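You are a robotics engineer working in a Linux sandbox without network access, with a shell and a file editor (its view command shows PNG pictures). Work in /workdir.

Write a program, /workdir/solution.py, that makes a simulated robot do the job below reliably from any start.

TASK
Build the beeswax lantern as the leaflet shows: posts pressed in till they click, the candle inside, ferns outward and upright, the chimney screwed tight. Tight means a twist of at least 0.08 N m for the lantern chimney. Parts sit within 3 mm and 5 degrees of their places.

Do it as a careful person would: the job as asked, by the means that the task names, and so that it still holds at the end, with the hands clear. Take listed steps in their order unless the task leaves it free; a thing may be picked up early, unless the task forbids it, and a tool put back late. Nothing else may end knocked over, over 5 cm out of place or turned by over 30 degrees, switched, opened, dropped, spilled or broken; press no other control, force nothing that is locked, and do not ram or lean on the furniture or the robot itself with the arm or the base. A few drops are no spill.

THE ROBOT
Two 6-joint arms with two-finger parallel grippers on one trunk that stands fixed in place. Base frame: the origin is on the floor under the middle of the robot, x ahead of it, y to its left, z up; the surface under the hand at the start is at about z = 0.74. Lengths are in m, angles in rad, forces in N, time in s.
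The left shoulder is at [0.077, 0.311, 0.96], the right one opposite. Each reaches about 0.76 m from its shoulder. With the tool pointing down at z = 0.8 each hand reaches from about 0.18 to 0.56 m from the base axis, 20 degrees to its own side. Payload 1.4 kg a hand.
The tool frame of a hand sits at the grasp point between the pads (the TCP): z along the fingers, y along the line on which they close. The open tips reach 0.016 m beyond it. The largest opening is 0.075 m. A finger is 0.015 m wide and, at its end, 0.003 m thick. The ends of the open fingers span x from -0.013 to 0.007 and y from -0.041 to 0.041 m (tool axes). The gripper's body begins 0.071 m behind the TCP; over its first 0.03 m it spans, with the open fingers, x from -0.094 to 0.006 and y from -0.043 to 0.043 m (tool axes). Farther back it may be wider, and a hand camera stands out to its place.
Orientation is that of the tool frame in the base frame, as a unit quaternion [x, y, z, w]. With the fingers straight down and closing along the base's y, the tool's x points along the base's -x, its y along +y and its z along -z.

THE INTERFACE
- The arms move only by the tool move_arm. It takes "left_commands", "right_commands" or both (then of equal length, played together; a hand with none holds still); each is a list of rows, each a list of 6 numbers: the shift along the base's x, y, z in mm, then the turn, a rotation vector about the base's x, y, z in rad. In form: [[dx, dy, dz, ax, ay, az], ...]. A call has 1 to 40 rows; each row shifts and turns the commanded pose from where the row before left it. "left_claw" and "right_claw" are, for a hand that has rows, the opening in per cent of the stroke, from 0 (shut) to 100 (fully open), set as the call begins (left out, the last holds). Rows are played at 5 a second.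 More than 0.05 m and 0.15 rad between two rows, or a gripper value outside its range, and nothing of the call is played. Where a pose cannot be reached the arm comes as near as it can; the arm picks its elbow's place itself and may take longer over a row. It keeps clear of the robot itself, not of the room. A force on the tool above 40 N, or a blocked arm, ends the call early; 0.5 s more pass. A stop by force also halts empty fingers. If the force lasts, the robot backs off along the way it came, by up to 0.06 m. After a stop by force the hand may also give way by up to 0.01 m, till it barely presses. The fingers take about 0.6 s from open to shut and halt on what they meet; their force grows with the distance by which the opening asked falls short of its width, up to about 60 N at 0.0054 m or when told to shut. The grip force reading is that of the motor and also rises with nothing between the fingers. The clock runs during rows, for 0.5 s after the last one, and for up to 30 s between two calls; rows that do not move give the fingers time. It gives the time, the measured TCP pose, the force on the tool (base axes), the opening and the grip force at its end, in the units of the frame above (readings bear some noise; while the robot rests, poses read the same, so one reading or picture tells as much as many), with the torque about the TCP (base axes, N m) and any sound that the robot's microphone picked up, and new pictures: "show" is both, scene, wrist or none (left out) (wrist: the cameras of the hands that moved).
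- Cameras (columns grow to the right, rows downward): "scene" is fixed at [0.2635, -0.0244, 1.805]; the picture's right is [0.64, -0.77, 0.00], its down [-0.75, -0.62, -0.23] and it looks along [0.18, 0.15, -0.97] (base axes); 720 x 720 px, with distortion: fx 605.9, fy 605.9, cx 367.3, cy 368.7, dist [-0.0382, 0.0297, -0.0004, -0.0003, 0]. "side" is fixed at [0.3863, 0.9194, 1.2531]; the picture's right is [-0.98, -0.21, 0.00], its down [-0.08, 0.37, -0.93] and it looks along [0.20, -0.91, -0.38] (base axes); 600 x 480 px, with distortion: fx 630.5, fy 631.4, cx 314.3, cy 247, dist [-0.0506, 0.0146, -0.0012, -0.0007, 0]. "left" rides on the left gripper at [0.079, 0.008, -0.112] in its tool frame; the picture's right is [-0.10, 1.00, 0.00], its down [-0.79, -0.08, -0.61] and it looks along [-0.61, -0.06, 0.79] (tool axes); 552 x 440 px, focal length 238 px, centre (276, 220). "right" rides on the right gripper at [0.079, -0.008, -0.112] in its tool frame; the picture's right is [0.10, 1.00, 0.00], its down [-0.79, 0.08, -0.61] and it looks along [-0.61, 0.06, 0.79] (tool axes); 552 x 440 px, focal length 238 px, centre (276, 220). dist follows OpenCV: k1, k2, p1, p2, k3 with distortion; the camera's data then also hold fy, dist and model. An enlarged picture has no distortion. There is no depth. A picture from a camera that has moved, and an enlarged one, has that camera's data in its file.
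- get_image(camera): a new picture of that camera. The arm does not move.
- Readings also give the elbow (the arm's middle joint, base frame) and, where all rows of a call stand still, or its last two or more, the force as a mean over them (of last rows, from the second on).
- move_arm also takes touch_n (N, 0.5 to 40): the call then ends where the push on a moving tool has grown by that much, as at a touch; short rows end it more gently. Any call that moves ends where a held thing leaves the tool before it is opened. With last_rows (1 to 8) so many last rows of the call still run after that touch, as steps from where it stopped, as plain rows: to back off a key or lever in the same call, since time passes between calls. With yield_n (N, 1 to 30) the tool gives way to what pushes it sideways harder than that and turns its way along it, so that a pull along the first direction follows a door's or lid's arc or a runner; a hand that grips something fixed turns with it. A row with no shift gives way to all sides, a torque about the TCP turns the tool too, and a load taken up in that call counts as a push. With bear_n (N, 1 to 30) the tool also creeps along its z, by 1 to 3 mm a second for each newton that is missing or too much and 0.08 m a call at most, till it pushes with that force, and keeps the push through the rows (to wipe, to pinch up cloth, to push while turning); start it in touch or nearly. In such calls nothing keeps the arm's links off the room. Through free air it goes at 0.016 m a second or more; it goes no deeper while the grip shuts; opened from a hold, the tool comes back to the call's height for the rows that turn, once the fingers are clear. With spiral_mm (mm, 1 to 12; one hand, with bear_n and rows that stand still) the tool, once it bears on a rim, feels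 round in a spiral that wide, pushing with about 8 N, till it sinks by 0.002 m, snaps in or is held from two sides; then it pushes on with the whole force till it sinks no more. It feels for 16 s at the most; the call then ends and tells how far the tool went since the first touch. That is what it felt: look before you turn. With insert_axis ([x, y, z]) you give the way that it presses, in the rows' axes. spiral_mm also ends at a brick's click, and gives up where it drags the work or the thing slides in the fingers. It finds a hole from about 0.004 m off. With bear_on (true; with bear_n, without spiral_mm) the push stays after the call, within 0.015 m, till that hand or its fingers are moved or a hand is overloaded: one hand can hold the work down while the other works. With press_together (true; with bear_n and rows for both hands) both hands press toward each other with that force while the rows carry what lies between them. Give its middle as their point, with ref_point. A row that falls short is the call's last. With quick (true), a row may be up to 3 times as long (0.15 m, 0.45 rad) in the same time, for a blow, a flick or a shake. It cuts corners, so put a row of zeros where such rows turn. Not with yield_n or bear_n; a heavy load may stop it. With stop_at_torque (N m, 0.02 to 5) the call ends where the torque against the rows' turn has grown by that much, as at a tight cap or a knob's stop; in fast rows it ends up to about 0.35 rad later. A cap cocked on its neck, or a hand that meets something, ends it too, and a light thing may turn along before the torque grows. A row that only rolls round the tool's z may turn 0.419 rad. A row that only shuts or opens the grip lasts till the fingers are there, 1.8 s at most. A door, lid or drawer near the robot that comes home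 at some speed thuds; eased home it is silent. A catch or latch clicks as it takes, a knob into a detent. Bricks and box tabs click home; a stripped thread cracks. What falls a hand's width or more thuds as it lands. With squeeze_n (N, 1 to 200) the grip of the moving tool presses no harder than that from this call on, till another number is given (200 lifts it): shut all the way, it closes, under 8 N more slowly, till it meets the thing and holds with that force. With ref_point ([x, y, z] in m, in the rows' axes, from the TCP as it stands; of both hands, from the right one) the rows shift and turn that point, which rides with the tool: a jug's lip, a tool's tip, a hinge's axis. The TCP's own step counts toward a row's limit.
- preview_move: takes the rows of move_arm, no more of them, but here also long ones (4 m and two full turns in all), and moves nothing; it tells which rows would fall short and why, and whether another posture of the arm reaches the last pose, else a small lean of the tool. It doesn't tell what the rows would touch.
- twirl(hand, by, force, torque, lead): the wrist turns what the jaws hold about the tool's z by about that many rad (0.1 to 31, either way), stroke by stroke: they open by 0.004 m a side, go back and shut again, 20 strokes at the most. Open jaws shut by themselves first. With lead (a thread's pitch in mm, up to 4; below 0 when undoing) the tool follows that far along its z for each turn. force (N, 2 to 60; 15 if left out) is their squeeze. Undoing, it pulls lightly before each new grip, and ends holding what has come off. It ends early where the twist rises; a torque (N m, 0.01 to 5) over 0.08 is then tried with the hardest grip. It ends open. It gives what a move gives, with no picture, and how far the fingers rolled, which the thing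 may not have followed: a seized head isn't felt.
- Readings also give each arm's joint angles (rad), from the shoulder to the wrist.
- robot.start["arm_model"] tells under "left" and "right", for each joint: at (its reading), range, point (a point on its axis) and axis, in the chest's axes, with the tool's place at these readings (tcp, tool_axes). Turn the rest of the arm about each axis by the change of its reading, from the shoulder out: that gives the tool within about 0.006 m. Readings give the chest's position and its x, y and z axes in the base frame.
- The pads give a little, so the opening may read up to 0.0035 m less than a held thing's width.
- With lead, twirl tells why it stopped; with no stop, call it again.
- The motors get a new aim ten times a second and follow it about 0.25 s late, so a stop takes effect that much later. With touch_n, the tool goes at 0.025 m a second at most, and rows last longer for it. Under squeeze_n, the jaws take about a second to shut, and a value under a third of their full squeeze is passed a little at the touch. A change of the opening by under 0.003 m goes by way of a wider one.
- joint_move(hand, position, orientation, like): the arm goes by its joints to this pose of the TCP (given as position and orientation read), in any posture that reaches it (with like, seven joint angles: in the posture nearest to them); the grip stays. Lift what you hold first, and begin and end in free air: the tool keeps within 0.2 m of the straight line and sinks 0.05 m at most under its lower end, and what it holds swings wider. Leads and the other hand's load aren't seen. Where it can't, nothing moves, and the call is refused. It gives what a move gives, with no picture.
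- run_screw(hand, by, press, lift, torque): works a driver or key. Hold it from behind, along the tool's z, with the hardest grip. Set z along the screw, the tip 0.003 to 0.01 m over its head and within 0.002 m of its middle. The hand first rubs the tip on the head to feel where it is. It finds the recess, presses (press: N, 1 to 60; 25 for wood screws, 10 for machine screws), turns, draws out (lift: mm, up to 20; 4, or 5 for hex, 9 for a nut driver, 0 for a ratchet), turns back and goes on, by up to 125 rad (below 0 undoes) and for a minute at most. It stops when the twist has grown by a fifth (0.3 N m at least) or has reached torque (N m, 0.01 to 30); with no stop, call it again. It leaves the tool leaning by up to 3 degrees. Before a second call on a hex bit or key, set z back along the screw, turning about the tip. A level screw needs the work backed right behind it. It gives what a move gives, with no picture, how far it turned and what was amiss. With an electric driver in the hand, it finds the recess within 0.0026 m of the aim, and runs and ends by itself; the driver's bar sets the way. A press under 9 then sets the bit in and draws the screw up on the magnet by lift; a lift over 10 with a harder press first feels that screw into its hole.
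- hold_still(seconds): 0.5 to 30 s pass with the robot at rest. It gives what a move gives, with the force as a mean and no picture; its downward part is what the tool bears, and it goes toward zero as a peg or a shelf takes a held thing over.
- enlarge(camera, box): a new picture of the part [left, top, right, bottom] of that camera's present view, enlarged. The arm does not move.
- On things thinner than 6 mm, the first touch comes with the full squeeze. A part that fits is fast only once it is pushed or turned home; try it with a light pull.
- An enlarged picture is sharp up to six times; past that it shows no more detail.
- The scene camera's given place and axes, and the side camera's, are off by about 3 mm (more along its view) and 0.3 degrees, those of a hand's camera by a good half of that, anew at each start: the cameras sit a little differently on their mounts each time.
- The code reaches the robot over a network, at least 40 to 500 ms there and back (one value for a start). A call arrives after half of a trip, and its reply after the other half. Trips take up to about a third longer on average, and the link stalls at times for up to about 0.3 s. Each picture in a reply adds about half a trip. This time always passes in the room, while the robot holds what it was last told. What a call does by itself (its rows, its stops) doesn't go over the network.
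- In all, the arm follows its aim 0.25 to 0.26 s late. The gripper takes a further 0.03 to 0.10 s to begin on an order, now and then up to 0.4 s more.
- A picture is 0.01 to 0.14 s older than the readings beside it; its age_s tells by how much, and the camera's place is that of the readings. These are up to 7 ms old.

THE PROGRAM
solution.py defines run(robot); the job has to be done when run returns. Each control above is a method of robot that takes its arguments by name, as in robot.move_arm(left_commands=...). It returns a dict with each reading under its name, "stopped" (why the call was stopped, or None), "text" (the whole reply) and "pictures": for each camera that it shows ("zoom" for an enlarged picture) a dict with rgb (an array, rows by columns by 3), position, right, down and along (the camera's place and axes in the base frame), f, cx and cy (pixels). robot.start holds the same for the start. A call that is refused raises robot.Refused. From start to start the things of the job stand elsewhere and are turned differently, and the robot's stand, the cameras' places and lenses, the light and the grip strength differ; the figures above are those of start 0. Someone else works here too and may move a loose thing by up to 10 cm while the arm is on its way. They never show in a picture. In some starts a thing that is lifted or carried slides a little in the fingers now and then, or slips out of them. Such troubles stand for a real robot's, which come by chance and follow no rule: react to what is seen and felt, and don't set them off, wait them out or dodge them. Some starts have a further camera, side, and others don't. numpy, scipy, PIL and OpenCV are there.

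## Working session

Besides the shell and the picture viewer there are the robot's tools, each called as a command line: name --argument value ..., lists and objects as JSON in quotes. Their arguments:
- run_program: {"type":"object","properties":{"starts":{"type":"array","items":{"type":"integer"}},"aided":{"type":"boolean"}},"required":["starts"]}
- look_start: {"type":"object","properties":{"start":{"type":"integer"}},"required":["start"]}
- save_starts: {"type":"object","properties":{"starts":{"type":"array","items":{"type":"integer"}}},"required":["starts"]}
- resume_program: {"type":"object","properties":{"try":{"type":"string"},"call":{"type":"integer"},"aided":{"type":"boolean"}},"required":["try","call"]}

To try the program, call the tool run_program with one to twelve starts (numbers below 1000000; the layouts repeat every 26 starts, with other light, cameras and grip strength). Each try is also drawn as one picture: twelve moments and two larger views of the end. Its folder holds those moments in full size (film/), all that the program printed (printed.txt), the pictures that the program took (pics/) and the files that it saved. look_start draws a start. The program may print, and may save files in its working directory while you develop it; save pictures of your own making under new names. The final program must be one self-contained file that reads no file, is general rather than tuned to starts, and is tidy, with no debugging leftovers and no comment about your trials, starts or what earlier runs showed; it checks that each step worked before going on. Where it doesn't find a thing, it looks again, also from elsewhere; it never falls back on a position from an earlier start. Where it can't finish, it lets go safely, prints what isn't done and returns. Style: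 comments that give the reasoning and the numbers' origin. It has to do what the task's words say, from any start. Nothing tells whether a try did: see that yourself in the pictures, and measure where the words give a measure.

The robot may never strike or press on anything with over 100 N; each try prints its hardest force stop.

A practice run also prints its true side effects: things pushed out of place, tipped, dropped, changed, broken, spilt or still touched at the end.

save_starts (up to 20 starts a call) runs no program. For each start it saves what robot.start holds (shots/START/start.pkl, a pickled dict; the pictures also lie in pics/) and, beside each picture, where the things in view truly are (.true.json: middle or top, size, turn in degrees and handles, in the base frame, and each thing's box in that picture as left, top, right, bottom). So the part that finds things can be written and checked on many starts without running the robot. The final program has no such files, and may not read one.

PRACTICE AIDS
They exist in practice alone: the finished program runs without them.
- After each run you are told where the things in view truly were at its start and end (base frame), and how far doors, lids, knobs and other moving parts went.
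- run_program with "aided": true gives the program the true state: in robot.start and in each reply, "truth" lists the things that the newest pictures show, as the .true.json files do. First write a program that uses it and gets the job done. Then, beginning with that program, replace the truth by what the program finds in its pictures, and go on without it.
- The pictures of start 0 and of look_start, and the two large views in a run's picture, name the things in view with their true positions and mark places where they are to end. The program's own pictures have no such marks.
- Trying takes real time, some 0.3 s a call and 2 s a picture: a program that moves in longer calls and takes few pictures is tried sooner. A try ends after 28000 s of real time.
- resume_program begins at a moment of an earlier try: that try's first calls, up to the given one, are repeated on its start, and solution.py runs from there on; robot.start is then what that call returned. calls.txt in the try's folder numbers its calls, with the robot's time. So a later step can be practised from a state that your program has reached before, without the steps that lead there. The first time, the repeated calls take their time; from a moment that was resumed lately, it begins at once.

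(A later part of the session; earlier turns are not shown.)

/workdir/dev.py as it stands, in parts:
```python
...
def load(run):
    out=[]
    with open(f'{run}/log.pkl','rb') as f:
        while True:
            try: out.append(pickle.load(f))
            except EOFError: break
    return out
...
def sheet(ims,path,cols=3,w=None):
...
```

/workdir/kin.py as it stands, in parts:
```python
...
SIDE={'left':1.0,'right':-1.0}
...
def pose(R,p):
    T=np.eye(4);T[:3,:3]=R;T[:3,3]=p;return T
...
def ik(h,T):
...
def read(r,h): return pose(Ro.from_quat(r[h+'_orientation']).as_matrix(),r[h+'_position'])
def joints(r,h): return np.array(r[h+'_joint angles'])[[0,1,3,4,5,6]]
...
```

```bash
cd /workdir; R=$(ls -d runs/* | tail -1); echo $R; cut -c1-190 $R/printed.txt; ls $R/pics | grep png | tr '\n' ' '
```

```text
runs/005_start0
1 2.3 left pos [0.4164 0.4189 0.9505] err [-3.6 -1.1  0.5] [-0.6  0.2 -0.4] F [-5.2, 0.4, -1.9] T [-0.04, -0.01, -0.05] w 0.075 0.0  
along y 2
4 6.7 left pos [0.4206 0.4187 0.9467] err [ 0.6 -1.3 -3.3] [-0.3  0.6 -0.2] F [2.5, 0.0, 0.8] T [0.0, 0.03, -0.01] w 0.075 0.1  
along x open 5
7 9.4 left pos [0.4207 0.4184 0.9471] err [ 0.7 -1.6 -2.9] [-0.2  0.5 -0.3] F [1.0, 0.8, 0.4] T [-0.04, 0.01, 0.0] w 0.0 45.8  
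along x shut 8
12 12.2 left pos [0.4207 0.4184 0.947 ] err [ 0.7 -1.6 -3. ] [-0.2  0.5 -0.3] F [1.5, 0.7, 0.9] T [-0.02, 0.03, -0.02] w 0.0181 0.1  
14 14.7 left pos [0.4206 0.4183 0.9469] err [ 0.6 -1.7 -3.1] [-0.2  0.5 -0.3] F [1.8, 0.2, 1.4] T [-0.04, 0.02, 0.02] w 0.0748 0.1  
16 19.1 left pos [0.3021 0.4213 0.9693] err [ 2.1  1.3 -0.7] [0.3 0.  0.2] F [1.3, 0.9, -0.2] T [0.0, -0.03, 0.0] w 0.0748 0.1  
--- servo
17 21.2 right pos [ 0.3989 -0.0828  0.9017] err [-1.1 -2.8  1.7] [-0.   0.  -0.6] F [-1.5, -1.5, -1.1] T [-0.04, 0.01, -0.01] w 0.075 0.0  
18 22.6 right pos [ 0.399  -0.0828  0.9018] err [-1.  -2.8  1.8] [-0.   0.  -0.6] F [-1.8, -1.2, 0.4] T [-0.05, -0.01, -0.02] w 0.075 0.1  
19 24.1 right pos [ 0.399  -0.0827  0.9018] err [-1.  -2.7  1.8] [-0.   0.  -0.6] F [-1.2, -1.3, -0.6] T [-0.05, -0.02, -0.02] w 0.075 0.0  
20 24.9 right pos [ 0.3994 -0.0826  0.9015] err [-1.6 -2.6  1.5] [-0.2 -0.  -0.6] F [-3.0, -1.3, -0.7] T [-0.04, -0.02, -0.01] w 0.075 0.1  
21 26.0 right pos [ 0.4018 -0.0822  0.902 ] err [-0.2 -2.2  2. ] [ 0.  -0.2 -0.7] F [-0.5, 0.4, 0.3] T [-0.03, -0.01, -0.04] w 0.075 0.0  
22 26.9 right pos [ 0.4016 -0.0815  0.9018] err [-1.4 -1.5  1.8] [-0.1 -0.2 -0.6] F [-3.1, -1.1, -0.2] T [-0.01, -0.02, -0.02] w 0.075 0.1  
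23 27.7 right pos [ 0.4032 -0.0814  0.9013] err [-0.8 -1.4  1.3] [-0.1 -0.2 -0.4] F [-3.4, -1.4, -0.2] T [-0.05, 0.0, -0.03] w 0.075 0.1  
24 28.5 right pos [ 0.4038 -0.0814  0.9011] err [-1.2 -1.4  1.1] [-0.1 -0.2 -0.4] F [-1.8, -2.3, -0.6] T [-0.01, -0.02, -0.03] w 0.075 0.0  
25 29.4 right pos [ 0.4053 -0.0811  0.9024] err [-0.7 -1.1  2.4] [-0.1 -0.4 -0.4] F [-4.4, -2.1, -0.7] T [-0.01, -0.03, -0.01] w 0.075 0.0  
26 30.2 right pos [ 0.4054 -0.0809  0.9025] err [ 0.4 -0.9  2.5] [-0.  -0.5 -0.3] F [-2.5, -1.6, -0.9] T [-0.03, -0.02, 0.03] w 0.075 0.1  
27 31.0 right pos [ 0.405  -0.0802  0.9024] err [ 1.  -0.2  2.4] [ 0.1 -0.4 -0.2] F [-1.4, -1.4, 0.2] T [0.01, -0.01, 0.01] w 0.075 0.0  
28 31.9 right pos [ 0.4046 -0.0797  0.9026] err [1.6 0.3 2.6] [ 0.1 -0.4 -0.2] F [0.5, 0.0, 0.7] T [0.0, 0.0, 0.01] w 0.075 0.0  
29 32.7 right pos [ 0.4039 -0.0804  0.9017] err [ 1.9 -0.4  1.7] [-0.1 -0.3 -0.2] F [0.7, -0.5, 0.1] T [-0.02, 0.02, 0.02] w 0.075 0.0  
30 33.6 right pos [ 0.4038 -0.0802  0.9016] err [ 2.8 -0.2  1.6] [-0.  -0.2 -0.1] F [1.0, -0.1, -0.2] T [-0.04, 0.02, -0.01] w 0.075 0.0  
31 34.4 right pos [ 0.4022 -0.0803  0.9004] err [ 2.2 -0.3  0.4] [-0.2 -0.1 -0.1] F [1.2, -0.2, 0.1] T [-0.05, 0.03, 0.04] w 0.075 0.0  
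32 35.3 right pos [ 0.4004 -0.0814  0.8987] err [ 1.4 -1.4 -1.3] [-0.5  0.2 -0.1] F [0.7, 0.6, 0.8] T [-0.02, -0.01, 0.0] w 0.075 0.1  
33 36.2 right pos [ 0.4001 -0.081   0.8987] err [ 2.1 -1.  -1.3] [-0.5  0.2 -0.1] F [3.2, 1.0, -0.2] T [-0.01, 0.02, 0.02] w 0.075 0.1  
34 37.0 right pos [ 0.3998 -0.0806  0.8982] err [ 1.8 -1.6 -1.8] [-0.4  0.3 -0.1] F [2.2, 0.9, 0.6] T [-0.04, 0.03, 0.01] w 0.075 0.1  
35 37.9 right pos [ 0.399  -0.0798  0.8978] err [ 1.  -1.8 -2.2] [-0.4  0.3 -0.1] F [1.0, 1.0, 0.3] T [0.0, -0.03, 0.01] w 0.075 0.1  
36 38.8 right pos [ 0.3987 -0.0791  0.8981] err [ 0.7 -2.1 -1.9] [-0.4  0.3 -0.1] F [0.9, 0.8, -0.3] T [-0.01, -0.04, 0.01] w 0.075 0.0  
37 39.6 right pos [ 0.398  -0.0778  0.8979] err [ 0.  -1.8 -2.1] [-0.4  0.3  0. ] F [-0.5, -1.1, -0.6] T [0.0, -0.04, 0.03] w 0.075 0.1  
38 40.5 right pos [ 0.3981 -0.0774  0.8982] err [ 0.1 -2.4 -1.8] [-0.3  0.3 -0.1] F [-1.4, -1.6, -0.8] T [0.02, 0.03, 0.04] w 0.075 0.2  
39 41.3 right pos [ 0.3972 -0.0761  0.8983] err [-0.8 -2.1 -1.7] [-0.3  0.3 -0.1] F [-1.6, -1.7, -1.0] T [-0.03, 0.02, 0.01] w 0.075 0.0  
40 42.2 right pos [ 0.3973 -0.0762  0.8984] err [-0.7 -1.2 -1.6] [-0.3  0.3 -0.1] F [-1.1, -1.0, 0.4] T [-0.02, -0.01, 0.02] w 0.075 0.0  
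41 43.0 right pos [ 0.3975 -0.0765  0.8984] err [-0.5 -0.5 -1.6] [-0.3  0.3 -0.1] F [-0.3, -0.2, -1.2] T [0.0, -0.02, 0.02] w 0.075 0.0  
42 43.9 right pos [ 0.3978 -0.0768  0.8986] err [-0.2  0.2 -1.4] [-0.3  0.3 -0.1] F [0.5, 0.0, -0.1] T [0.0, 0.03, 0.02] w 0.075 0.1  
43 44.7 right pos [ 0.3985 -0.0775  0.8984] err [ 0.5  0.5 -1.6] [-0.2  0.2 -0.1] F [1.5, 1.1, 0.5] T [-0.02, 0.02, 0.01] w 0.075 0.2  
44 45.6 right pos [ 0.3976 -0.0784  0.8975] err [-0.4  0.6 -2.5] [-0.4  0.4 -0.2] F [1.6, 0.8, -1.0] T [-0.02, 0.0, -0.06] w 0.075 0.1  
45 46.4 right pos [ 0.3976 -0.0785  0.8975] err [-0.4  1.5 -2.5] [-0.4  0.4 -0.2] F [1.7, 1.8, 0.6] T [-0.01, -0.02, -0.02] w 0.075 0.1  
46 47.2 right pos [ 0.3977 -0.08    0.8966] err [-0.3  1.  -3.4] [-0.5  0.5 -0.1] F [1.5, 1.8, 0.1] T [0.0, -0.03, -0.08] w 0.075 0.1  
47 48.1 right pos [ 0.3976 -0.08    0.8966] err [-0.4  2.  -3.4] [-0.6  0.5 -0.1] F [0.8, 1.0, 0.3] T [0.0, -0.01, -0.03] w 0.075 0.0  
48 48.9 right pos [ 0.3976 -0.0801  0.8966] err [-0.4  1.9 -4.4] [-0.6  0.5 -0.1] F [1.8, 1.1, 0.3] T [-0.01, 0.01, -0.02] w 0.075 0.2  
49 49.7 right pos [ 0.3976 -0.0802  0.8982] err [-0.4  1.8 -3.8] [-0.3  0.4 -0.1] F [2.6, 2.1, 0.3] T [-0.03, -0.02, -0.04] w 0.075 0.0  
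50 50.6 right pos [ 0.3981 -0.0813  0.8982] err [ 0.1  0.7 -4.8] [-0.4  0.3 -0.1] F [2.0, 1.5, -0.8] T [-0.01, -0.04, -0.01] w 0.075 0.1  
51 51.4 right pos [ 0.3976 -0.0816  0.8994] err [-0.4  0.4 -4.6] [-0.4  0.4 -0.1] F [1.1, 0.3, -0.5] T [0.0, -0.03, -0.06] w 0.075 0.1  
52 52.3 right pos [ 0.3972 -0.0818  0.8994] err [-0.8  0.2 -5.6] [-0.6  0.5 -0.1] F [-1.1, -0.7, -1.8] T [0.01, -0.02, -0.04] w 0.075 0.1  
53 53.1 right pos [ 0.3963 -0.0824  0.8993] err [-1.7 -0.4 -6.7] [-0.6  0.7 -0.1] F [0.5, 0.0, -1.1] T [0.0, -0.02, -0.03] w 0.075 0.1  
54 53.9 right pos [ 0.3964 -0.0824  0.8992] err [-1.6 -0.4 -5.8] [-0.6  0.7 -0.1] F [0.1, 0.4, -0.7] T [-0.02, -0.03, -0.04] w 0.075 0.2  
55 54.8 right pos [ 0.3964 -0.0824  0.8993] err [-1.6 -0.4 -4.7] [-0.6  0.7 -0.1] F [0.9, 0.0, -0.1] T [-0.02, -0.03, -0.02] w 0.075 0.0  
56 55.6 right pos [ 0.3965 -0.0823  0.8992] err [-1.5 -0.3 -3.8] [-0.6  0.6 -0.1] F [0.4, 1.0, 0.1] T [-0.01, 0.01, -0.03] w 0.075 0.1  
57 56.5 right pos [ 0.3972 -0.082   0.8991] err [-0.8  0.  -2.9] [-0.4  0.4 -0.1] F [2.8, 1.7, -0.1] T [0.0, -0.02, -0.06] w 0.075 0.0  
58 57.3 right pos [ 0.3977 -0.0819  0.8991] err [-0.3  0.1 -1.9] [-0.4  0.4 -0.1] F [4.5, 3.3, 0.5] T [0.0, 0.04, -0.03] w 0.075 0.0  
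59 58.2 right pos [ 0.398  -0.0817  0.8984] err [ 0.   0.3 -1.6] [-0.4  0.4 -0.1] F [0.9, 0.7, 0.5] T [-0.03, 0.02, 0.0] w 0.075 0.1  
60 59.0 right pos [ 0.3984 -0.081   0.8984] err [ 0.4  1.  -0.6] [-0.4  0.2 -0.1] F [1.2, 0.8, 0.9] T [0.0, 0.06, -0.01] w 0.075 0.1  
61 59.9 right pos [ 0.3985 -0.0811  0.8977] err [ 0.5  0.9 -0.3] [-0.2  0.1 -0.1] F [0.9, 1.3, 1.3] T [-0.05, 0.02, 0.02] w 0.075 0.1  
--- views
62 61.1 right pos [ 0.4173 -0.0531  0.9019] err [ 0.3 -1.1  1.9] [ 0.3 -0.3  0.1] F [-3.1, -2.3, -0.4] T [0.0, -0.01, 0.02] w 0.075 0.0  
64 63.0 right pos [ 0.4446 -0.037   0.8732] err [1.6 0.  3.2] [ 0.  -0.7 -0.3] F [-3.9, -4.2, -0.6] T [0.02, 0.02, 0.02] w 0.075 0.2  
66 67.5 right pos [ 0.444  -0.0383  0.8642] err [ 1.  -1.3 -5.8] [-0.2  0.7 -0.2] F [3.5, 2.6, -0.1] T [-0.01, 0.02, 0.01] w 0.075 0.1  
68 71.9 right pos [ 0.4424 -0.0355  0.8651] err [-0.6  1.5 -4.9] [-0.5  0.4 -0.4] F [2.2, 2.4, 0.0] T [-0.07, 0.04, -0.06] w 0.075 0.1  
70 75.0 right pos [ 0.4438 -0.0364  0.9034] err [0.8 0.6 3.4] [ 0.7 -0.5 -0.4] F [-2.1, -1.6, -0.6] T [0.06, 0.01, -0.01] w 0.075 0.0  
72 79.5 right pos [ 0.3933 -0.0383  0.8351] err [ 0.3 -1.3 -4.9] [-0.4  0.8  0.1] F [1.8, 1.6, -0.6] T [0.0, -0.01, 0.0] w 0.075 0.1  
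000_left.png 000_right.png 000_scene.png 000_side.png 002_zoom.png 003_zoom.png 006_zoom.png 007_zoom.png 009_zoom.png 010_zoom.png 011_left.png 012_zoom.png 015_zoom.png 017_left.png 072_right.png 073_zoom.png 074_right.png 076_zoom.png 077_right.png 078_zoom.png 079_right.png 081_zoom.png 082_right.png 083_zoom.png 084_right.png 086_zoom.png 
```

```bash
cd /workdir; R=runs/005_start0; head -14 $R/calls.txt | tr '\n' ';'; python3 -c "
from dev import *
from kin import *
R='$R/pics/'
sheet([R+n+'.png' for n in ['002_zoom','003_zoom','006_zoom','007_zoom','009_zoom','010_zoom','011_left','012_zoom','015_zoom']],'v/a.png')
sheet([R+n+'.png' for n in ['072_right','073_zoom','076_zoom','078_zoom','079_right','081_zoom','083_zoom','084_right','086_zoom']],'v/b.png')
L=load('$R'); C={h:read(L[0][3],h) for h in SIDE}
for n,name,kw,r,tag in L[1:]:
    if name!='move_arm': continue
    for h in SIDE:
        if h+'_commands' in kw:
            for row in kw[h+'_commands']:
                C[h]=pose(Ro.from_rotvec(row[3:]).as_matrix()@C[h][:3,:3],C[h][:3,3]+np.array(row[:3])/1000)
            q=ik(h,C[h])[0]
            if n<20 or n>60 or n%2==0: print(n,h[0],np.round(q,3),np.round((joints(r,h)-q)*1000))
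"
```

```text
1 2.3 s move_arm;2 2.4 s enlarge;3 2.6 s enlarge;4 6.7 s move_arm;5 6.9 s enlarge;6 7.1 s enlarge;7 9.4 s move_arm;8 9.5 s enlarge;9 9.7 s enlarge;10 9.9 s get_image;11 10.1 s enlarge;12 12.2 s move_arm;13 12.3 s enlarge;14 14.7 s move_arm;1 l [-0.117  0.55   1.311  1.255  2.038 -0.056] [ -2. -14.  17.  -2. -12.  -9.]
4 l [-0.229  0.365  1.504  1.192  2.032  1.391] [ 4. 12. -5.  2. -2. -2.]
7 l [-0.229  0.365  1.504  1.192  2.032  1.391] [ 4. 10. -3.  2. -2.  0.]
12 l [-0.229  0.365  1.504  1.192  2.032  1.391] [ 4. 10. -1.  0. -2. -2.]
14 l [-0.229  0.365  1.504  1.192  2.032  1.391] [ 4.  9. -1.  0. -2. -2.]
16 l [-0.4    0.138  1.717  1.286  1.571 -0.4  ] [-0.  7. -7. -3.  5.  4.]
17 r [0.574 0.466 1.554 0.86  1.584 0.049] [ -3. -10.   8.   4.   4.   7.]
18 r [0.574 0.466 1.554 0.86  1.584 0.049] [ -3. -10.   8.   4.   4.   7.]
19 r [0.574 0.466 1.554 0.86  1.584 0.049] [ -3. -10.   8.   4.   4.   7.]
20 r [0.573 0.469 1.55  0.862 1.584 0.048] [ -2. -12.  10.   2.   4.   6.]
22 r [0.57  0.475 1.54  0.865 1.583 0.045] [  1. -11.  10.  -1.   5.   7.]
24 r [0.568 0.482 1.53  0.868 1.582 0.043] [ -1. -11.  11.  -4.   6.   6.]
26 r [0.568 0.482 1.53  0.868 1.582 0.043] [-1. -9.  4. -2.  6.  4.]
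28 r [0.57  0.475 1.54  0.865 1.583 0.045] [ 1. -2. -6.  1.  5.  2.]
30 r [0.573 0.469 1.55  0.862 1.584 0.048] [ -2.   4. -12.   4.   4.  -1.]
32 r [0.576 0.463 1.559 0.858 1.584 0.05 ] [-4. 10. -9.  8.  4. -1.]
34 r [0.579 0.461 1.561 0.858 1.585 0.054] [-5. 12. -9.  6.  3. -5.]
36 r [0.583 0.466 1.555 0.86  1.586 0.058] [-4.  7. -3.  4.  2. -6.]
38 r [0.587 0.47  1.548 0.862 1.587 0.062] [-4.  3.  2.  2.  1. -4.]
40 r [0.587 0.47  1.548 0.862 1.587 0.062] [-1.  3.  2.  2.  1. -3.]
42 r [0.583 0.466 1.555 0.86  1.586 0.058] [ 2.  7. -5.  4.  2.  1.]
44 r [0.579 0.461 1.561 0.858 1.585 0.054] [ 2. 10. -6.  4.  3.  5.]
46 r [0.575 0.457 1.567 0.856 1.584 0.05 ] [ 3. 14. -8.  6.  4.  4.]
48 r [0.573 0.454 1.567 0.859 1.584 0.048] [ 5. 17. -8.  1.  4.  6.]
50 r [0.573 0.453 1.561 0.866 1.584 0.048] [ 3. 13. -2. -4.  4.  4.]
52 r [0.573 0.451 1.556 0.873 1.584 0.048] [ 3. 13.  3. -4.  4.  4.]
54 r [0.573 0.451 1.556 0.873 1.584 0.048] [ 3. 13.  3. -0.  4.  4.]
56 r [0.573 0.453 1.561 0.866 1.584 0.048] [ 3. 11. -2.  5.  4.  4.]
58 r [0.573 0.454 1.567 0.859 1.584 0.048] [ 1. 10. -7.  7.  3.  4.]
60 r [0.573 0.456 1.573 0.851 1.584 0.048] [  3.   8. -11.   8.   4.   4.]
61 r [0.573 0.457 1.576 0.848 1.584 0.048] [  3.   7. -10.   5.   4.   4.]
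62 r [0.607 0.584 1.373 0.923 1.592 0.081] [ -3. -10.   9.  -5.  -4.  -4.]
64 r [ 0.616  1.128  0.534  1.479  1.571 -0.152] [-0. -9.  4. -6.  7.  5.]
66 r [0.635 0.794 1.136 1.164 1.917 1.429] [-5. 16. -3. -2. -4. -1.]
68 r [ 0.578  0.451  1.79   0.298  1.462 -0.157] [ 5. 13. -5. -0.  9.  9.]
70 r [ 0.627  0.821  0.97   1.248  1.43  -0.937] [ -2. -15.  11. -12.  -6.   5.]
72 r [0.74  0.471 1.841 0.426 1.915 0.669] [-5. 16. -7.  5. -7. -4.]
```

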